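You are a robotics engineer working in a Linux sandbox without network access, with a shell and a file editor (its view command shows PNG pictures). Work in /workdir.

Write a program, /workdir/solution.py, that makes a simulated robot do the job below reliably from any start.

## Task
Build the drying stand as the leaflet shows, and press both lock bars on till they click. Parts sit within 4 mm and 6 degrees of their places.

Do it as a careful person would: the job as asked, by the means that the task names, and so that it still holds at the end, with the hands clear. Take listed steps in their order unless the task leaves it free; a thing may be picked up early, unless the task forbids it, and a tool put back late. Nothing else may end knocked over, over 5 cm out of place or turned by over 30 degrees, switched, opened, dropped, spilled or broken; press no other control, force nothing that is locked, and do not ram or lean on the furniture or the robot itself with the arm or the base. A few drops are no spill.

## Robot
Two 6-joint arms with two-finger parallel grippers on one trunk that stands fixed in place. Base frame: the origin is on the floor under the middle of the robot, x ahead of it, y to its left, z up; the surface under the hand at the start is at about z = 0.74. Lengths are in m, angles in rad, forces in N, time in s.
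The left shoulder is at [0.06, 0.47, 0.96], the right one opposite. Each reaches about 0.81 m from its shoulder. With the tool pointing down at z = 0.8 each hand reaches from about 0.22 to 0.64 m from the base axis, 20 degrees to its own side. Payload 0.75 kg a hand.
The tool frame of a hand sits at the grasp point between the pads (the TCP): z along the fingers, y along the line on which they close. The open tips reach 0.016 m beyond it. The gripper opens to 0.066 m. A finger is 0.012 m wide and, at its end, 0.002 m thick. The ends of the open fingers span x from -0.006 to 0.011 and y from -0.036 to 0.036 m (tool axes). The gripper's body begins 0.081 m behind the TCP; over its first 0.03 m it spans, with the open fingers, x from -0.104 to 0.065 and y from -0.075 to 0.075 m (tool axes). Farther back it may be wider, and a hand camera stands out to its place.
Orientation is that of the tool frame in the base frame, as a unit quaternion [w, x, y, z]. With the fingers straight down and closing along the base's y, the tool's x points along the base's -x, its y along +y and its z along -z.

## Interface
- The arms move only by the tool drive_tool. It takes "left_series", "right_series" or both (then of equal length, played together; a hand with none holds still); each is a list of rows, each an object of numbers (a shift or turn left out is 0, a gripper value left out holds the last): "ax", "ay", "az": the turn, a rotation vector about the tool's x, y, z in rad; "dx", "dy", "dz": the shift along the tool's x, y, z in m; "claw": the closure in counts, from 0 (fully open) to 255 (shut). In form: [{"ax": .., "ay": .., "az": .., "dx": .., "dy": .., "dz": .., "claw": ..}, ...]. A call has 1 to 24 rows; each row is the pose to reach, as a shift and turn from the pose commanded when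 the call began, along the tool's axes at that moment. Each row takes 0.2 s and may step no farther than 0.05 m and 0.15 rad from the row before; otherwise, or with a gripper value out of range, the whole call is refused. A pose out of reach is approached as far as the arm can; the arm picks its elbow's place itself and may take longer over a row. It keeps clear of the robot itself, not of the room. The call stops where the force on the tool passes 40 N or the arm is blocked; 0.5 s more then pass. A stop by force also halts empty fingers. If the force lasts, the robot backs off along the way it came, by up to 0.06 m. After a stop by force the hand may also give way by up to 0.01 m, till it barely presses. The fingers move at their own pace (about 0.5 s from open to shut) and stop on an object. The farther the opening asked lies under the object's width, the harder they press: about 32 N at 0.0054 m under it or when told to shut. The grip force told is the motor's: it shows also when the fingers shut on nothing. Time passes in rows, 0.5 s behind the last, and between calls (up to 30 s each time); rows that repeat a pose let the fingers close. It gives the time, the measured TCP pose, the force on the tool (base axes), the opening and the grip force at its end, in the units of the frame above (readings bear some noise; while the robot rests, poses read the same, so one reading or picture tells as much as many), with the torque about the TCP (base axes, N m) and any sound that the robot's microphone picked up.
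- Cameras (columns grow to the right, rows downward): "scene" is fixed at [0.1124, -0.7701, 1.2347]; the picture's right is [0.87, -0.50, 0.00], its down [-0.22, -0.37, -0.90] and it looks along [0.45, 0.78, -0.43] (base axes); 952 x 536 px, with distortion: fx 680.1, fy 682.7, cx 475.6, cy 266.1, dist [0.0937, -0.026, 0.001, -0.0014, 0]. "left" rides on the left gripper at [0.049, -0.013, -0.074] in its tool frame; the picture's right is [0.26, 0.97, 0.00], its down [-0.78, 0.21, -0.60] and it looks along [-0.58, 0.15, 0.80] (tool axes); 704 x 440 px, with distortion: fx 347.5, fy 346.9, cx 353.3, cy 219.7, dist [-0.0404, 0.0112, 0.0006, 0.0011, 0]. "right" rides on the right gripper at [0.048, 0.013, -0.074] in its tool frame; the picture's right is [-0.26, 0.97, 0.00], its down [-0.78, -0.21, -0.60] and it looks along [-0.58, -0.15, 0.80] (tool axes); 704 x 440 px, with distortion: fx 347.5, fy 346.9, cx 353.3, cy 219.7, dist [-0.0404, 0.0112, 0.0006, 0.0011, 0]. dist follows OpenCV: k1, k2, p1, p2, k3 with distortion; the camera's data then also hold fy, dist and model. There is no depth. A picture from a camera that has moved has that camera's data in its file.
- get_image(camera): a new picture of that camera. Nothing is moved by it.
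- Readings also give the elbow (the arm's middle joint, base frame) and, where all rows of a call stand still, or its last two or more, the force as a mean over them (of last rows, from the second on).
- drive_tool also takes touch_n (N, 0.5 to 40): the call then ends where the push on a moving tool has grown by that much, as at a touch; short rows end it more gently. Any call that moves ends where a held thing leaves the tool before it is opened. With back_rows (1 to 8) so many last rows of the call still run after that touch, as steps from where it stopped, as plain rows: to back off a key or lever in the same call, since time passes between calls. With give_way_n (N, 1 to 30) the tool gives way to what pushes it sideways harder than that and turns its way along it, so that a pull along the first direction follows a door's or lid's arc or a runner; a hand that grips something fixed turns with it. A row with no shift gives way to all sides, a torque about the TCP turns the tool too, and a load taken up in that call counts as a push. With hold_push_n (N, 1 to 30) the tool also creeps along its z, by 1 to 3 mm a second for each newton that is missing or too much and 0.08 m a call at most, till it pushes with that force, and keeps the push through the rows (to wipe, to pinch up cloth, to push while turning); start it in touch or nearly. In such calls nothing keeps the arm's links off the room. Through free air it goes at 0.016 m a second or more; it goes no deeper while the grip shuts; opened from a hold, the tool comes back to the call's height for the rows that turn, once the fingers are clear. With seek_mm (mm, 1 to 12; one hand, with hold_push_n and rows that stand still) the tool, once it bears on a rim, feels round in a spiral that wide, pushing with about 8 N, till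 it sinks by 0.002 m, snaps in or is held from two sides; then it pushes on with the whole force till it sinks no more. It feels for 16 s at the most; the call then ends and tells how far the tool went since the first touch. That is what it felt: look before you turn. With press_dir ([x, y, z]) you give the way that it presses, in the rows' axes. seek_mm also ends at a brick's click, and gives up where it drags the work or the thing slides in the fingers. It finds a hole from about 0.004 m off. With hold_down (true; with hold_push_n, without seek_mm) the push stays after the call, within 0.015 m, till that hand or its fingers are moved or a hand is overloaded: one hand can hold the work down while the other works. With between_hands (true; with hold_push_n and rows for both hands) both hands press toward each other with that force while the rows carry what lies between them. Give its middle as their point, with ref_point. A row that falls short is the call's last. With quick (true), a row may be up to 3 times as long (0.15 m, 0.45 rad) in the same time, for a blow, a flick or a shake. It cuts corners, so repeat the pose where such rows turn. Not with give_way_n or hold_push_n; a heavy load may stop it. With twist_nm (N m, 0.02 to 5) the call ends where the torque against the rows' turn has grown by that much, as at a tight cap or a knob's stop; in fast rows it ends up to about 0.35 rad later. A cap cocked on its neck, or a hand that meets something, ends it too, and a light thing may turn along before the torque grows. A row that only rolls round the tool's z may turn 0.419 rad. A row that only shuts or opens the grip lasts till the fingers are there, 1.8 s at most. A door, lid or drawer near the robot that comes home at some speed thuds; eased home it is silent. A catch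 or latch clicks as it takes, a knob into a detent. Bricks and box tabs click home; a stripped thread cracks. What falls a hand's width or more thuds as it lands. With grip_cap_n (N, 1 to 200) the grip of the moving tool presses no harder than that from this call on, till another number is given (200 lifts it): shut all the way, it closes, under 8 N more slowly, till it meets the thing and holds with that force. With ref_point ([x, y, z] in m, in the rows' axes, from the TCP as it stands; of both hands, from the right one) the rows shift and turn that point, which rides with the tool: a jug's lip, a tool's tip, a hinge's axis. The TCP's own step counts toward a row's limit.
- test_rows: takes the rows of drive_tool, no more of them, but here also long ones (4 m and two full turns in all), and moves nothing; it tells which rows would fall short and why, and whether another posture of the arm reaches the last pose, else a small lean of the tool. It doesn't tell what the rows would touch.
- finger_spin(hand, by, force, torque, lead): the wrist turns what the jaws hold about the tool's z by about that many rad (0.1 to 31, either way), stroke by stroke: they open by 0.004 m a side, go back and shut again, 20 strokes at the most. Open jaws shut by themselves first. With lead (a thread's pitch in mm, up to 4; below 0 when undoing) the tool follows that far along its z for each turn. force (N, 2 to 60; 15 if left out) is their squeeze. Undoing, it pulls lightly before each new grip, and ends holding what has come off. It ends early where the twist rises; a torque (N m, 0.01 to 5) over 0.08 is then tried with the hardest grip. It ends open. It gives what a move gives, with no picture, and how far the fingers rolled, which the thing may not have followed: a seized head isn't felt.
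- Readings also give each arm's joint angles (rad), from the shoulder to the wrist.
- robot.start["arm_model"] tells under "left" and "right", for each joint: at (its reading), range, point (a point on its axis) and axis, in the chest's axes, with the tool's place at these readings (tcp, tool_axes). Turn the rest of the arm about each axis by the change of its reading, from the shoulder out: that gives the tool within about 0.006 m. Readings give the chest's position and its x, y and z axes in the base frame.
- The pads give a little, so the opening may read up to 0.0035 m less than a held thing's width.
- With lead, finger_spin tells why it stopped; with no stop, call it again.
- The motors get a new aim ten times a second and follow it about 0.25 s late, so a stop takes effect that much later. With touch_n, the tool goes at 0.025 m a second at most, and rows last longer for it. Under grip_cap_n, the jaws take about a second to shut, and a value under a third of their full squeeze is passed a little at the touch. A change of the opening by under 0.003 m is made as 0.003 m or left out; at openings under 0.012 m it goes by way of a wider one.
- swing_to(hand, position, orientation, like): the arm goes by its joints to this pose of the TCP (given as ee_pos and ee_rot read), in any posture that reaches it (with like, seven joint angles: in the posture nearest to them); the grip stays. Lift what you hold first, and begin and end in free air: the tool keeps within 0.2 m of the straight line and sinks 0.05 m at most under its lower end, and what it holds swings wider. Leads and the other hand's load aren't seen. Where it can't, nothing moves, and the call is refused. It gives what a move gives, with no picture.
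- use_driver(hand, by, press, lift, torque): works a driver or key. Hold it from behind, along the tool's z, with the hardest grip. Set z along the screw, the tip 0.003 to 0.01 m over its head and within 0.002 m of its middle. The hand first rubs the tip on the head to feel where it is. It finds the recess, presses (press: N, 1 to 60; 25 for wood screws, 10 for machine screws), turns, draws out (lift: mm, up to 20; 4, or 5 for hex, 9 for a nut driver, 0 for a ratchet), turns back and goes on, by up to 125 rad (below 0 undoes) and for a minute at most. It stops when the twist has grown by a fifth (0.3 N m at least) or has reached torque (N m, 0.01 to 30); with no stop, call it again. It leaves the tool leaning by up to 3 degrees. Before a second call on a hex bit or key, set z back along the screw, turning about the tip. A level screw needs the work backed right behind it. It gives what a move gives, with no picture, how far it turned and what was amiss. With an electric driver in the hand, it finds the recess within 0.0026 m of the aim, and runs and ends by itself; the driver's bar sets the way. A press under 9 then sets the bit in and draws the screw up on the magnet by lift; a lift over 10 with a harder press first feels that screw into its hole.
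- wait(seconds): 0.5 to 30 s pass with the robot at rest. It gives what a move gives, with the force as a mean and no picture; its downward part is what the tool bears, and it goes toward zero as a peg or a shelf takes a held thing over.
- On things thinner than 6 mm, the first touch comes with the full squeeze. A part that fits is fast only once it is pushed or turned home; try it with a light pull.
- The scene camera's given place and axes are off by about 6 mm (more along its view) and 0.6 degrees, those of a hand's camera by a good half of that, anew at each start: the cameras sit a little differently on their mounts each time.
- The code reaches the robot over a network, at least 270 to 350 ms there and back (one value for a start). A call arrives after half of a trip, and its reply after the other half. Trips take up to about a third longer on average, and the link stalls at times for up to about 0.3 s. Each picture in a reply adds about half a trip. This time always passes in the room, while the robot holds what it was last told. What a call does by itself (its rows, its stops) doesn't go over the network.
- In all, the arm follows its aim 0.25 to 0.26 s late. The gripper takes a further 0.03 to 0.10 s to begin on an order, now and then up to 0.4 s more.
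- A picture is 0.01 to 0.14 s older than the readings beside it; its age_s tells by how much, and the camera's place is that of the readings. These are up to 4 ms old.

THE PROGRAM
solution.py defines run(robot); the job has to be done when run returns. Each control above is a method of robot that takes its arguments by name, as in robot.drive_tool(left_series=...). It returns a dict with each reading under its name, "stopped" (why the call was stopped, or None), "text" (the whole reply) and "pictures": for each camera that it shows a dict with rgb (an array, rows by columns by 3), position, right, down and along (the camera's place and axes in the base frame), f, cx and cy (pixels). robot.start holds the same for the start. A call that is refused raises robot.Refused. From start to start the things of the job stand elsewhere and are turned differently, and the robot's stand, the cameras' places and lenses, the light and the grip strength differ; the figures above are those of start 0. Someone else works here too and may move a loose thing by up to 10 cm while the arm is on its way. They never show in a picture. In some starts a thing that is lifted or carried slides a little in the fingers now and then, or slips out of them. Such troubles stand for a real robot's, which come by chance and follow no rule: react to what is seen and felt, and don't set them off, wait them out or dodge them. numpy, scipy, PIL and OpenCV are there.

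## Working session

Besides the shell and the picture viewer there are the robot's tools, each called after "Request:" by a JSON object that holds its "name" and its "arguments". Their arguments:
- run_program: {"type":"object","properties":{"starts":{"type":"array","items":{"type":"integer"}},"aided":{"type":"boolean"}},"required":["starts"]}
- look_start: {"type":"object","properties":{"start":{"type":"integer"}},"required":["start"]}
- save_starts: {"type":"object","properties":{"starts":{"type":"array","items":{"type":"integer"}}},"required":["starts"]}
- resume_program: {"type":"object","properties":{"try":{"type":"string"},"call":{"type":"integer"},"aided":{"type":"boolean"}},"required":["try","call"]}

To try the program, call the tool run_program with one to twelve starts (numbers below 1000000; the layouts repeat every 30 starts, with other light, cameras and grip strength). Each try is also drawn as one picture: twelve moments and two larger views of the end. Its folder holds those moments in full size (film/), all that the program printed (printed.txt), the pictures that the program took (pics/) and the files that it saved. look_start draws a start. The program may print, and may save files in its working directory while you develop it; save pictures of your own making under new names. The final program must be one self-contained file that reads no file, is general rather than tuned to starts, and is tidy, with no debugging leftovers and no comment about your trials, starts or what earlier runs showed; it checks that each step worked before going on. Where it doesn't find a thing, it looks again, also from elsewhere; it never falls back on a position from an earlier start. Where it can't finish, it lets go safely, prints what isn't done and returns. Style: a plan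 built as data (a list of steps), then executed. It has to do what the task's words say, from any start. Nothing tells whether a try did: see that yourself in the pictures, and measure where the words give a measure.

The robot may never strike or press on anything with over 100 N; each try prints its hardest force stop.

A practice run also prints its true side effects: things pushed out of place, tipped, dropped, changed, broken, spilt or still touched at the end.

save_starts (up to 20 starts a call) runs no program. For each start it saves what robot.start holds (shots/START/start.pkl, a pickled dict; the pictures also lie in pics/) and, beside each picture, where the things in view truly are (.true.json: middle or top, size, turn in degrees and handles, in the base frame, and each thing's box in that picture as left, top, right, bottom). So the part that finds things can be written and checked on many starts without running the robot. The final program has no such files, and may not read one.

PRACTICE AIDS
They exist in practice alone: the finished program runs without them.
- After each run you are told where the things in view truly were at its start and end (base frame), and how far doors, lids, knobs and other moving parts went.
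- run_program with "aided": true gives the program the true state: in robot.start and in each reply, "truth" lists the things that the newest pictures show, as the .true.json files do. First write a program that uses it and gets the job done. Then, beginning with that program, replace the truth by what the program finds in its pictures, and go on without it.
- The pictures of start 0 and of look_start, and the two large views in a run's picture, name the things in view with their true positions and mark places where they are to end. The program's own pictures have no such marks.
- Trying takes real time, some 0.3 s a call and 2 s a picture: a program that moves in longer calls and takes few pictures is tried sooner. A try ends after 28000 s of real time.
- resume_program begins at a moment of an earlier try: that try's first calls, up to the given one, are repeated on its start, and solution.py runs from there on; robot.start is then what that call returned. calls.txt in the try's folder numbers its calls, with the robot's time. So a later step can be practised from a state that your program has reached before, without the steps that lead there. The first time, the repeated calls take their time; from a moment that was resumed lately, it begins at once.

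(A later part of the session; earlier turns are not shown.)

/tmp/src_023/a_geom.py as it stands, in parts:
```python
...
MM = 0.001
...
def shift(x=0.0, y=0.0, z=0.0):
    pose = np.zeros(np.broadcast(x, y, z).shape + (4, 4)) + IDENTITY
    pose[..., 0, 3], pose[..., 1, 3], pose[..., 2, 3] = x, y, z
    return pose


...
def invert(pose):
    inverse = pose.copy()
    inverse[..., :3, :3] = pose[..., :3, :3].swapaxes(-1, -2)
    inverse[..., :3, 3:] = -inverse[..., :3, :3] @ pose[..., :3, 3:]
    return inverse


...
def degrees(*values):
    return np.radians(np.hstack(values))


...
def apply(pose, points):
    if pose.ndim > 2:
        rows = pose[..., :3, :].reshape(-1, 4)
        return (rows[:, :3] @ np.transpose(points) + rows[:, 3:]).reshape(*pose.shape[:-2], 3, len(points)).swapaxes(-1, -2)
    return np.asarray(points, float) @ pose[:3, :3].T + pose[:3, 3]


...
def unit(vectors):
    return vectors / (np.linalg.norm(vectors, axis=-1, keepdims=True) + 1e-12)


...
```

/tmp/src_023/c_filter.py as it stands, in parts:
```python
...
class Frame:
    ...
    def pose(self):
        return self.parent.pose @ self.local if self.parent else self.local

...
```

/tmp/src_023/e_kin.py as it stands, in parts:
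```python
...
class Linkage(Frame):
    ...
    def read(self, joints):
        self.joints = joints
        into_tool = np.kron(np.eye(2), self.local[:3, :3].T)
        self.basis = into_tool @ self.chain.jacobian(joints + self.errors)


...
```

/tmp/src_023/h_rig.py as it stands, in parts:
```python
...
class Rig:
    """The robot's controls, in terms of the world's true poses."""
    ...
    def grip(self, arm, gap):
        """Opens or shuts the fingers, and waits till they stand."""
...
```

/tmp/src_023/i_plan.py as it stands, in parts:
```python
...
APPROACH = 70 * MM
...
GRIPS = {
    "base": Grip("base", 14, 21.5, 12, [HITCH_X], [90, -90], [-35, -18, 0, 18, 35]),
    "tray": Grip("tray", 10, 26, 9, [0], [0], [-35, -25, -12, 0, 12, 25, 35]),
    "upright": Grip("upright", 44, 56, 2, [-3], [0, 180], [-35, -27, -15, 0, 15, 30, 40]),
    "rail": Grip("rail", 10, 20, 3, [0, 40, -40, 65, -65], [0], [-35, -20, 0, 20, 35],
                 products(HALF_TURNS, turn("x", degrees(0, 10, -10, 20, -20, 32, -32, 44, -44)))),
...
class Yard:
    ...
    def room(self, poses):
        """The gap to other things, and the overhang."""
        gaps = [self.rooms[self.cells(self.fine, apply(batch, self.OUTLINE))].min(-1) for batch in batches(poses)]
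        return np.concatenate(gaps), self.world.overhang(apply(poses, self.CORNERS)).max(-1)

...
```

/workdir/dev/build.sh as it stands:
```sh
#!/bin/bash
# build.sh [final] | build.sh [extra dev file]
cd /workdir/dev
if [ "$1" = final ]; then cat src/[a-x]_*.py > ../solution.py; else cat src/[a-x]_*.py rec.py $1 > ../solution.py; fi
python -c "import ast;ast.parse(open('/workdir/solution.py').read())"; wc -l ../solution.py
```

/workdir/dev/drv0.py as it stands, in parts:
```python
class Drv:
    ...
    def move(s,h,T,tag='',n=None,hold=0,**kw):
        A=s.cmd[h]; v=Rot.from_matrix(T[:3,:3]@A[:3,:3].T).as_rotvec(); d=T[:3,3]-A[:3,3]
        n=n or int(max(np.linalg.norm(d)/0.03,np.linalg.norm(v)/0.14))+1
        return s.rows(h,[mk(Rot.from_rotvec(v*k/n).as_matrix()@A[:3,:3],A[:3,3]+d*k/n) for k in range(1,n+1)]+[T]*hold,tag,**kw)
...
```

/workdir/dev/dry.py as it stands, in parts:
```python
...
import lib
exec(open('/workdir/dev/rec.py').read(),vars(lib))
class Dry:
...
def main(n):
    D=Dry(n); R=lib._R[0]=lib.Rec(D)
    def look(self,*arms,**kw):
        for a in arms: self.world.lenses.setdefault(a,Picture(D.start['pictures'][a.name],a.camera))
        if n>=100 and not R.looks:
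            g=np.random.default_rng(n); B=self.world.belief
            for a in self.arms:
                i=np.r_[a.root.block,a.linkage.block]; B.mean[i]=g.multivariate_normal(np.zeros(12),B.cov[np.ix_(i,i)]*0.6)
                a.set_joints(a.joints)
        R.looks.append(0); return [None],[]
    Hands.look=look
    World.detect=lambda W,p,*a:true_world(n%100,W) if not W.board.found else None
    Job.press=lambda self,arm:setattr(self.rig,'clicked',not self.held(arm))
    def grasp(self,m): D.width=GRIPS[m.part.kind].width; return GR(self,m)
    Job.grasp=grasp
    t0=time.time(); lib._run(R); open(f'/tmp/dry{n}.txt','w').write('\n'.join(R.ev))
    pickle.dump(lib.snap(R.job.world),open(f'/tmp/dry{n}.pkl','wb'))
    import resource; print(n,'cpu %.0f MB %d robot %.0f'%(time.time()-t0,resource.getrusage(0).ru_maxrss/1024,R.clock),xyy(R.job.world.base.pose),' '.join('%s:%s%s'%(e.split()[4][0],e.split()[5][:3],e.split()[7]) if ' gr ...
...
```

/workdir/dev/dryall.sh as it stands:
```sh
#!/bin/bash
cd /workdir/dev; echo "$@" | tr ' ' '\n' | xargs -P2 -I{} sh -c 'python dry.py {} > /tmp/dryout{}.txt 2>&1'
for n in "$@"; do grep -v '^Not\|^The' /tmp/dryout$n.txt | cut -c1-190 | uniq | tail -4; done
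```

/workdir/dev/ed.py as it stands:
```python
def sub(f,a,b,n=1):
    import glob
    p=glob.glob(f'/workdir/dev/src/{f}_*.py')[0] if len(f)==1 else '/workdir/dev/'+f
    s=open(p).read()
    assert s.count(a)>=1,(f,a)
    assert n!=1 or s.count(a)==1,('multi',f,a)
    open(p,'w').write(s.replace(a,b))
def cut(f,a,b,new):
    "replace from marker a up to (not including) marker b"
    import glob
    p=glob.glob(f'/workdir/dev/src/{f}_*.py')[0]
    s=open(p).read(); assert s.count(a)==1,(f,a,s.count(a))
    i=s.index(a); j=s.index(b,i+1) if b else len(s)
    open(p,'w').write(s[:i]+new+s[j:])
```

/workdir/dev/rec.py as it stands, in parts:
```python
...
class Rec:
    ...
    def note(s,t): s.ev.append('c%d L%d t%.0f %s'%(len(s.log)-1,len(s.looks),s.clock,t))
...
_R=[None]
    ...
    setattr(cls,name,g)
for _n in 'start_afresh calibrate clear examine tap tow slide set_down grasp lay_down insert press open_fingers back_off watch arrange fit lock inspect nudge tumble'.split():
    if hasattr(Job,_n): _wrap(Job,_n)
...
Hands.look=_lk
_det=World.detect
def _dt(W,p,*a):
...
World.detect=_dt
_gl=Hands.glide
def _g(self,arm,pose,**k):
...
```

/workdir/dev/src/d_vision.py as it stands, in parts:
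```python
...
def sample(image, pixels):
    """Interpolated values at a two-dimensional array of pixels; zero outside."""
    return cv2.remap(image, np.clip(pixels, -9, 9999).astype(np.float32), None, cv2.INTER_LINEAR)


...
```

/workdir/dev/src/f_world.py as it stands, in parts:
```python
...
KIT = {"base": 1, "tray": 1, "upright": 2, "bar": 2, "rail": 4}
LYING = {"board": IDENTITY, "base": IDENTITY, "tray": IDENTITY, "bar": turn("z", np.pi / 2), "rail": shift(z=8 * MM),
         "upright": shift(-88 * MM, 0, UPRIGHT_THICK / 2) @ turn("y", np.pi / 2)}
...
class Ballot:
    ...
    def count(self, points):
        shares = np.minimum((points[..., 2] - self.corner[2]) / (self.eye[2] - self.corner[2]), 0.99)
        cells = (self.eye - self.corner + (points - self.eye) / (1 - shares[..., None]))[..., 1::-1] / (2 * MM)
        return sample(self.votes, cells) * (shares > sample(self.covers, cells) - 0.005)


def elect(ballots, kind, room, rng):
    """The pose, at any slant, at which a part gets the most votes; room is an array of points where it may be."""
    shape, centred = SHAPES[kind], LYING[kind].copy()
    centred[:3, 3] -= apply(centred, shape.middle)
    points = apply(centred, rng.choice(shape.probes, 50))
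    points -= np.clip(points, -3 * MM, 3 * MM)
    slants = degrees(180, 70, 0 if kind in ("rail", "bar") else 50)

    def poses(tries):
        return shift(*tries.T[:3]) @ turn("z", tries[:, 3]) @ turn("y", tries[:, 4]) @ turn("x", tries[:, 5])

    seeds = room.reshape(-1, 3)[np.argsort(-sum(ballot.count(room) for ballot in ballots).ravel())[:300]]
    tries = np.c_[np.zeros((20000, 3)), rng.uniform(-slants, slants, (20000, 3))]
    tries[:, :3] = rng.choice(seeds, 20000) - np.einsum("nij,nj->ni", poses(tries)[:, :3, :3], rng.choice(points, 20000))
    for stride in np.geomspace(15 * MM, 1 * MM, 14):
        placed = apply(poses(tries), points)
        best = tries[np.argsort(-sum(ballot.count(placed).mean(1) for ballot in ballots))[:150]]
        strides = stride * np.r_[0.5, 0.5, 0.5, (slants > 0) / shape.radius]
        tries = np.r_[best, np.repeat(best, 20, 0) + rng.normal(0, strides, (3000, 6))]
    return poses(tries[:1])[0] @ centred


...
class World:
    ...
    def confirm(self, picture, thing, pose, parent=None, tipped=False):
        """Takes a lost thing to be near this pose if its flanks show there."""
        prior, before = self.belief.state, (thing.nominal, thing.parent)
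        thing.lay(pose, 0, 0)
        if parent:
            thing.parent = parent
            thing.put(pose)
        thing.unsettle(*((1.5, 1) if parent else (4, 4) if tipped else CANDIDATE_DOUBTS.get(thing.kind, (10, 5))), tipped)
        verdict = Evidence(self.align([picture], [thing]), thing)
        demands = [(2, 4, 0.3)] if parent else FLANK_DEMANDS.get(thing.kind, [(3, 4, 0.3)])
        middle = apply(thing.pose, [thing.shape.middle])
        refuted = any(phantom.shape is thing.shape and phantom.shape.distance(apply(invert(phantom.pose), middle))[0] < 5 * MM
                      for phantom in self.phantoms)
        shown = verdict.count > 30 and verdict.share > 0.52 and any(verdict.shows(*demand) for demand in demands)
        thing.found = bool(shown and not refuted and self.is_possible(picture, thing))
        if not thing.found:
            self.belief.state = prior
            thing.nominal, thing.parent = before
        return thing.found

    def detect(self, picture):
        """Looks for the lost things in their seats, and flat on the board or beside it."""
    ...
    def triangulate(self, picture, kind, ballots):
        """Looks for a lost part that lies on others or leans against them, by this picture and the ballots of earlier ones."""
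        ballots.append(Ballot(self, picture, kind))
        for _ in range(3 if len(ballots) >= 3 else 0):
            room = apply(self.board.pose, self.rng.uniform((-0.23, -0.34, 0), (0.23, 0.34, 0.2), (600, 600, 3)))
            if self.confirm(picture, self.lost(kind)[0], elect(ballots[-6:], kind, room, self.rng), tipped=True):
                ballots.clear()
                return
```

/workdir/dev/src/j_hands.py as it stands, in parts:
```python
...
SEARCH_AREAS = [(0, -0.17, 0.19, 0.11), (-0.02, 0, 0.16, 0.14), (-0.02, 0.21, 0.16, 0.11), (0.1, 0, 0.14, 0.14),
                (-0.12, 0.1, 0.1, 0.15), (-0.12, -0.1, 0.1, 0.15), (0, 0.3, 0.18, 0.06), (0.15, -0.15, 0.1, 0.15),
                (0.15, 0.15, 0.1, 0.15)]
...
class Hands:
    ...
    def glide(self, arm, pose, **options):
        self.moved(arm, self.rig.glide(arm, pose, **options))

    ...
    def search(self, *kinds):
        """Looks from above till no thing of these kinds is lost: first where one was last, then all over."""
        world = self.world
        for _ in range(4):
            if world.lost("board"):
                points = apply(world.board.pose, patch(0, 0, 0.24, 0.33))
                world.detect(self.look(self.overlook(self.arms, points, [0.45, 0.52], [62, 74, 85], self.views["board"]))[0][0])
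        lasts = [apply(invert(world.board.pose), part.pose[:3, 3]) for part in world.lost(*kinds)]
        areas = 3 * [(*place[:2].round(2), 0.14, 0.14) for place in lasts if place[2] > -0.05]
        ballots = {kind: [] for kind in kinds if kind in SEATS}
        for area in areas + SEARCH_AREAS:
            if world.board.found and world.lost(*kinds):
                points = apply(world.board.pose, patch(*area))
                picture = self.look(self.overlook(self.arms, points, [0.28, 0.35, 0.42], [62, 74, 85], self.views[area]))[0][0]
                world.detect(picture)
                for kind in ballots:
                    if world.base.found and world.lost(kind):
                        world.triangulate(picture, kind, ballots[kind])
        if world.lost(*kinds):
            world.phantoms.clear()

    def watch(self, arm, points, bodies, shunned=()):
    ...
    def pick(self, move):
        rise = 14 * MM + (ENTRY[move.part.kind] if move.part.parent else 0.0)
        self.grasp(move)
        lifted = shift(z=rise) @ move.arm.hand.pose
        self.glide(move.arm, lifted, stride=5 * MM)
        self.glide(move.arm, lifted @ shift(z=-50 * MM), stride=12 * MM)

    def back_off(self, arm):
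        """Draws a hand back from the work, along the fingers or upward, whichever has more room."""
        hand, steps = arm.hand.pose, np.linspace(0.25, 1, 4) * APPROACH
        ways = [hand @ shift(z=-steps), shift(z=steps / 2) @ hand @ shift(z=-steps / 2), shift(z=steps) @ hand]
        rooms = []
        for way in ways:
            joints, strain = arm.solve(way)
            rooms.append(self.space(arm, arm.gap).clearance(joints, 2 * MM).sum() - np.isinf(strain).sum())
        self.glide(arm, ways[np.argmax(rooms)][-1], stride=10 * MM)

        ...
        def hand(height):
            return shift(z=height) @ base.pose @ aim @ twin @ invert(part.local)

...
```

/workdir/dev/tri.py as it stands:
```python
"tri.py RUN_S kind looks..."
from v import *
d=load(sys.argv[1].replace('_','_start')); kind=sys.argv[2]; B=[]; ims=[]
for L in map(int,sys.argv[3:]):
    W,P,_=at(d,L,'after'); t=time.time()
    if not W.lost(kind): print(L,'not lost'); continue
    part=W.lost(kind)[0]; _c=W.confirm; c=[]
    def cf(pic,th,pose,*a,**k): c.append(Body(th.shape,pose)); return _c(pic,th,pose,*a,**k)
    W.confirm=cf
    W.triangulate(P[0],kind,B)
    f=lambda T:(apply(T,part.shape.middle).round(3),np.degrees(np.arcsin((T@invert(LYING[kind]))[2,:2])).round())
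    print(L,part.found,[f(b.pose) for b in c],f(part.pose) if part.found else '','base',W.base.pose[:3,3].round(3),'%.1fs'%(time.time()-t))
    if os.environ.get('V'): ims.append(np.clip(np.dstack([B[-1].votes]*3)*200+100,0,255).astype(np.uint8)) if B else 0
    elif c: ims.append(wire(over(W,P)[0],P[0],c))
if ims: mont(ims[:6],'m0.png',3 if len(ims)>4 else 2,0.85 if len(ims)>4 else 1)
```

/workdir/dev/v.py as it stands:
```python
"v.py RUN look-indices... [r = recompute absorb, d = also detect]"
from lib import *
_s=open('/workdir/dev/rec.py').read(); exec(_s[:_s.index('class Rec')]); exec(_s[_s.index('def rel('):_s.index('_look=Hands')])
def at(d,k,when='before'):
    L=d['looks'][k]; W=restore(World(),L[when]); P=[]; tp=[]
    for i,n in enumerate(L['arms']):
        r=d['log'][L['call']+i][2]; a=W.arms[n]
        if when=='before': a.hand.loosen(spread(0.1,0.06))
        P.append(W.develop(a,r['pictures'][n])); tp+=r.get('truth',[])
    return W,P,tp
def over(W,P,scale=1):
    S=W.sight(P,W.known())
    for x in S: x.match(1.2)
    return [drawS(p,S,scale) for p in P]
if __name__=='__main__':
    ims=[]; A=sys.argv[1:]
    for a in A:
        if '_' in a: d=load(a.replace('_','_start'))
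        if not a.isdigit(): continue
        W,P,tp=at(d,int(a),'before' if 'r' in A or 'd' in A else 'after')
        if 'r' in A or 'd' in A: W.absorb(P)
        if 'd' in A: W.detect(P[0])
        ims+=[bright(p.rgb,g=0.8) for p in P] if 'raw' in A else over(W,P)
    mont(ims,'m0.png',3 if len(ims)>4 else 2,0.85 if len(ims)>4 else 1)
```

View /workdir/dev/m0.png

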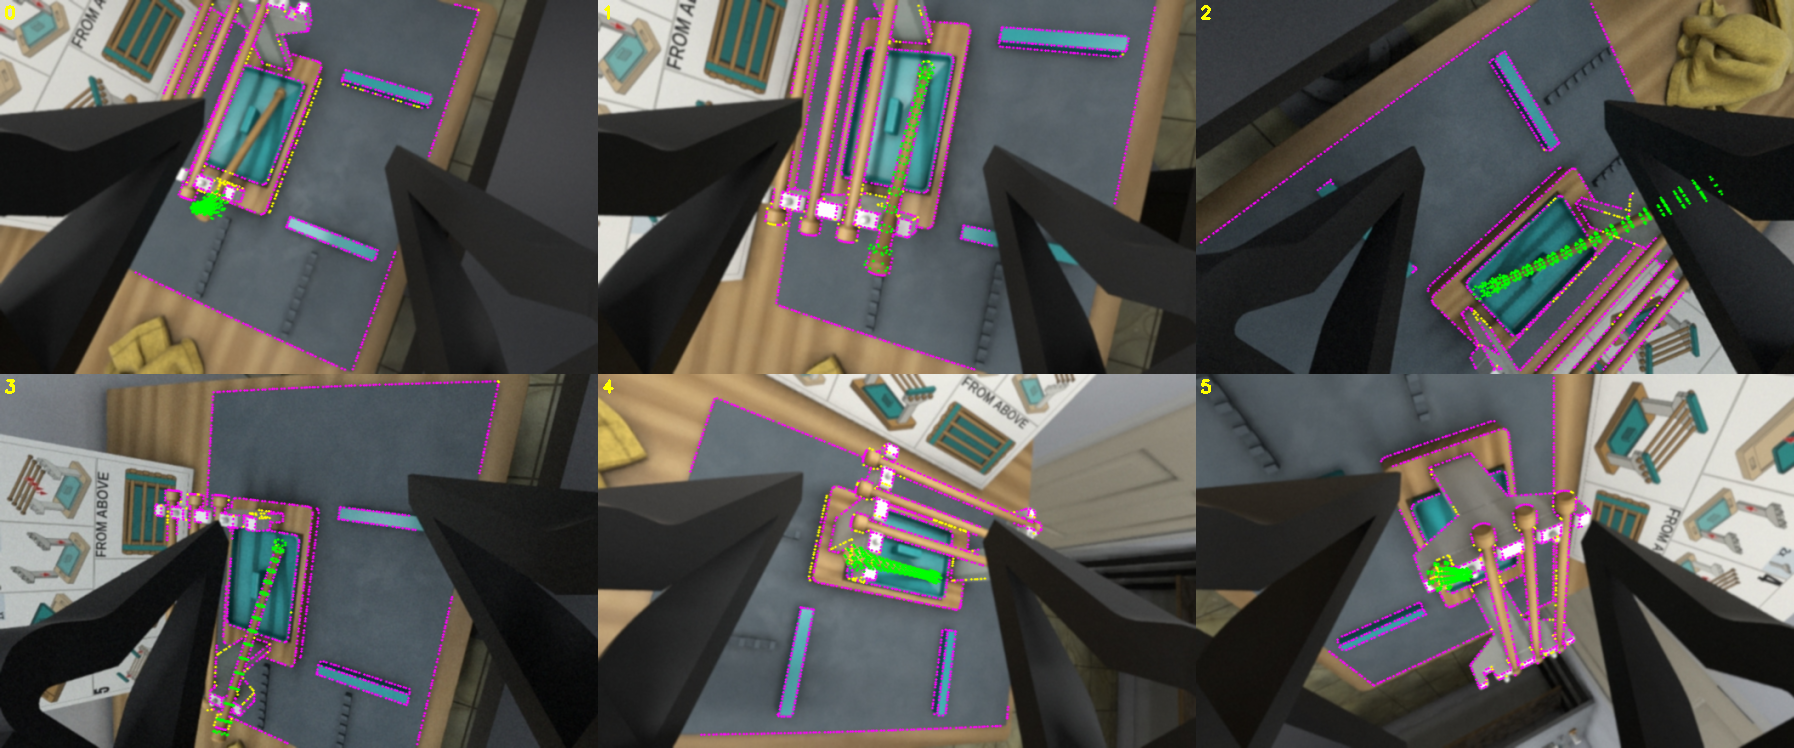

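```bash
cd /workdir/dev && python - <<'EOF'
from ed import *
sub('f','''        return sample(self.votes, cells) * (shares > sample(self.covers, cells) - 0.005)
''','''        return sample(self.votes, cells) * (shares > sample(self.covers, cells) - 0.005)

    def weigh(self, clouds):
        """The votes for each cloud of points, weighted by how large it appears."""
        return self.count(clouds).mean(1) * np.sqrt(unit(clouds[:, ::4] - self.eye).var(1).sum(1))
''')
sub('f','ballot.count(placed).mean(1)','ballot.weigh(placed)')
sub('f','(4, 4) if tipped','(3, 2) if tipped')
sub('f','range(3 if len(ballots) >= 3 else 0)','range(2 if len(ballots) >= 3 else 0)')
sub('j','''        lifted = shift(z=rise) @ move.arm.hand.pose
        self.glide(move.arm, lifted, stride=5 * MM)
        self.glide(move.arm, lifted @ shift(z=-50 * MM), stride=12 * MM)
''','''        self.glide(move.arm, shift(z=rise) @ move.arm.hand.pose, stride=5 * MM)
        self.back_off(move.arm, 50 * MM)
''')
sub('j','def back_off(self, arm):','def back_off(self, arm, distance=APPROACH):')
sub('j','np.linspace(0.25, 1, 4) * APPROACH','np.linspace(0.25, 1, 4) * distance')
EOF
cat > inj.py <<'EOF'
_fo=Rig.follow
_inj={}
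_P={'tray':0.25,'upright':0.3,'rail':0.3,'bar':0.7}
def _f(self,arm,path,gap=None,**k):
    p=next((p for p in self.world.parts if p.holder is arm),None)
    g=_inj.setdefault('g',np.random.default_rng(abs(int(round(_R[0].start['left_ee_pos'][0]*1e4+_R[0].start['right_ee_pos'][1]*1e7)))))
    if p and p.kind!='base' and len(path)>8 and np.abs(path[0]-path[-1]).max()>0.3 and g.random()<_P[p.kind] and _inj.get(p.kind,0)<(1 if p.kind in ('tray','upright') else 2):
        _inj[p.kind]=_inj.get(p.kind,0)+1; n=max(4,int(len(path)*g.uniform(0.3,1.05)))
        _fo(self,arm,path[:n]); _R[0].note('INJECT %s %s'%(p.kind,(invert(self.world.base.pose)@p.pose)[:3,3].round(3))); print('inject',p.kind)
        self.grip(arm,GRIPS[p.kind].width+(0.02 if p.kind=='upright' else 0.004)); self.grip(arm,0.0); return None
    return _fo(self,arm,path,gap,**k)
Rig.follow=_f
EOF
python - <<'EOF'
s=open('/workdir/dev/rec.py').read()
a=s.index('_det=World.detect'); b=s.index('_gl=Hands.glide')
s=s[:a]+'''def _wd(name):
    f=getattr(World,name)
    def _dt(W,p,*a):
        lost=W.lost('board',*KIT); f(W,p,*a); n=[t for t in lost if t.found]
        if n: _R[0].note('  FOUND '+name[:3]+' '+' '.join(t.kind+(str((1e3*(invert(W.board.pose)@t.pose)[:3,3]).round())+str(np.degrees(np.arcsin((t.pose@invert(LYING[t.kind]))[2,:2])).round()) if len(n)<3 else '') for t in n))
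    setattr(World,name,_dt)
_wd('detect'); _wd('triangulate')
'''+s[b:]
s=s.replace("'start_afresh calibrate","'pick start_afresh calibrate")
open('/workdir/dev/rec.py','w').write(s)
EOF
./build.sh inj.py; python tri.py 023_171 rail 59 60 62 64 65 66 67 70 | cut -c1-200 | sed 's/array//g'; grep -h -A14 "not between" ../runs/{018_start142,023_start177,023_start181,022_start163}/events.txt | grep "FOUND\|TROUBLE\|look" | cut -c1-100
```

```text
2610 ../solution.py
59 False []  base [ 0.484 -0.029  0.747] 1.1s
60 False []  base [ 0.484 -0.028  0.747] 0.9s
62 True [(([0.443, 0.013, 0.862]), ([34.,  0.])), (([0.444, 0.007, 0.857]), ([-41.,   0.]))] (([0.444, 0.007, 0.856]), ([-41.,  -0.])) base [ 0.484 -0.028  0.747] 4.1s
64 False []  base [ 0.484 -0.027  0.747] 1.0s
65 False []  base [ 0.484 -0.027  0.747] 1.2s
66 False [(([0.406, 0.061, 1.034]), ([66.,  0.])), (([0.405, 0.062, 1.032]), ([-67.,   0.]))]  base [ 0.484 -0.027  0.747] 3.7s
67 False [(([0.447, 0.003, 0.848]), ([37.,  0.])), (([0.446, 0.016, 0.859]), ([38.,  0.]))]  base [ 0.484 -0.027  0.747] 3.9s
70 True [(([0.447, 0.003, 0.847]), ([38.,  0.]))] (([0.448, 0.   , 0.844]), ([37.,  0.])) base [ 0.483 -0.027  0.747] 2.3s
c188 L40 t407 TROUBLE the rail is not between the fingers
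c191 L40 t412   look l 0.2s   LOST:rail
c191 L41 t412   FOUND rail[-54. 223.  10.]
c194 L41 t419   look l 0.6s  
c196 L42 t422   look l 0.2s  
c272 L59 t623 TROUBLE the rail is not between the fingers
c277 L59 t636   look l 0.2s   LOST:rail
c277 L60 t636   FOUND rail[ 52. 285.   4.]
c280 L60 t648   look l 0.3s  
c282 L61 t651   look l 0.2s  
c273 L55 t676 TROUBLE the rail is not between the fingers
c276 L55 t682   look l 0.4s   LOST:rail
c276 L56 t682   FOUND rail[174. 237.  26.]
c279 L56 t691   look l 0.3s  
c279 L57 t691 TROUBLE the rail is not where it was
c283 L57 t704   look l 0.4s  
c285 L58 t708   look l 0.3s  
c293 L61 t677 TROUBLE the rail is not between the fingers
c297 L61 t688   look l 0.2s   LOST:rail
c297 L62 t688   FOUND rail[ -8. 161.  24.]
c299 L62 t694   look l 0.2s  
c301 L63 t697   look l 0.2s  
```

```bash
cd /workdir/dev && python - <<'EOF'
from ed import *
sub('f','''        placed = apply(poses(tries), points)
''','''        tries = tries[tries[:, 2] < room[..., 2].max()]
        placed = apply(poses(tries), points)
''')
sub('j','for area in areas + SEARCH_AREAS:','for count, area in enumerate(areas + SEARCH_AREAS, 1):')
sub('j','''                world.detect(picture)
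                for kind in ballots:
                    if world.base.found and world.lost(kind):
                        world.triangulate(picture, kind, ballots[kind])
''','''                for kind in ballots:
                    if world.base.found and world.lost(kind):
                        world.triangulate(picture, kind, ballots[kind])
                if count >= 3 or not any(part.dropped for part in world.lost(*kinds)):
                    world.detect(picture)
''')
EOF
./build.sh inj.py; sed -i 's/^    World.detect=lambda/    World.triangulate=lambda *a:None\n    World.detect=lambda/' dry.py; ./dryall.sh 2 5; rm -rf /tmp/src_024; cp -r src /tmp/src_024
```

```text
2612 ../solution.py
2 cpu 24 MB 293 robot 598 (0.483 -0.040 -90) r:tra0.6 r:upr0.6 r:upr2.4 > l:upr0.6 l:rai1.5 l:rai1.0 l:rai0.8 l:rai0.6 l:bar1.1 r:bar0.5
5 cpu 68 MB 286 robot 621 (0.399 -0.082 0) r:tra4.9 r:bas14.8 r:upr0.6 r:upr2.0 > r:upr0.6 l:rai1.4 l:rai1.0 l:rai0.7 l:rai0.5 r:bar2.4 l:bar3.7 > l:bar0.4
```

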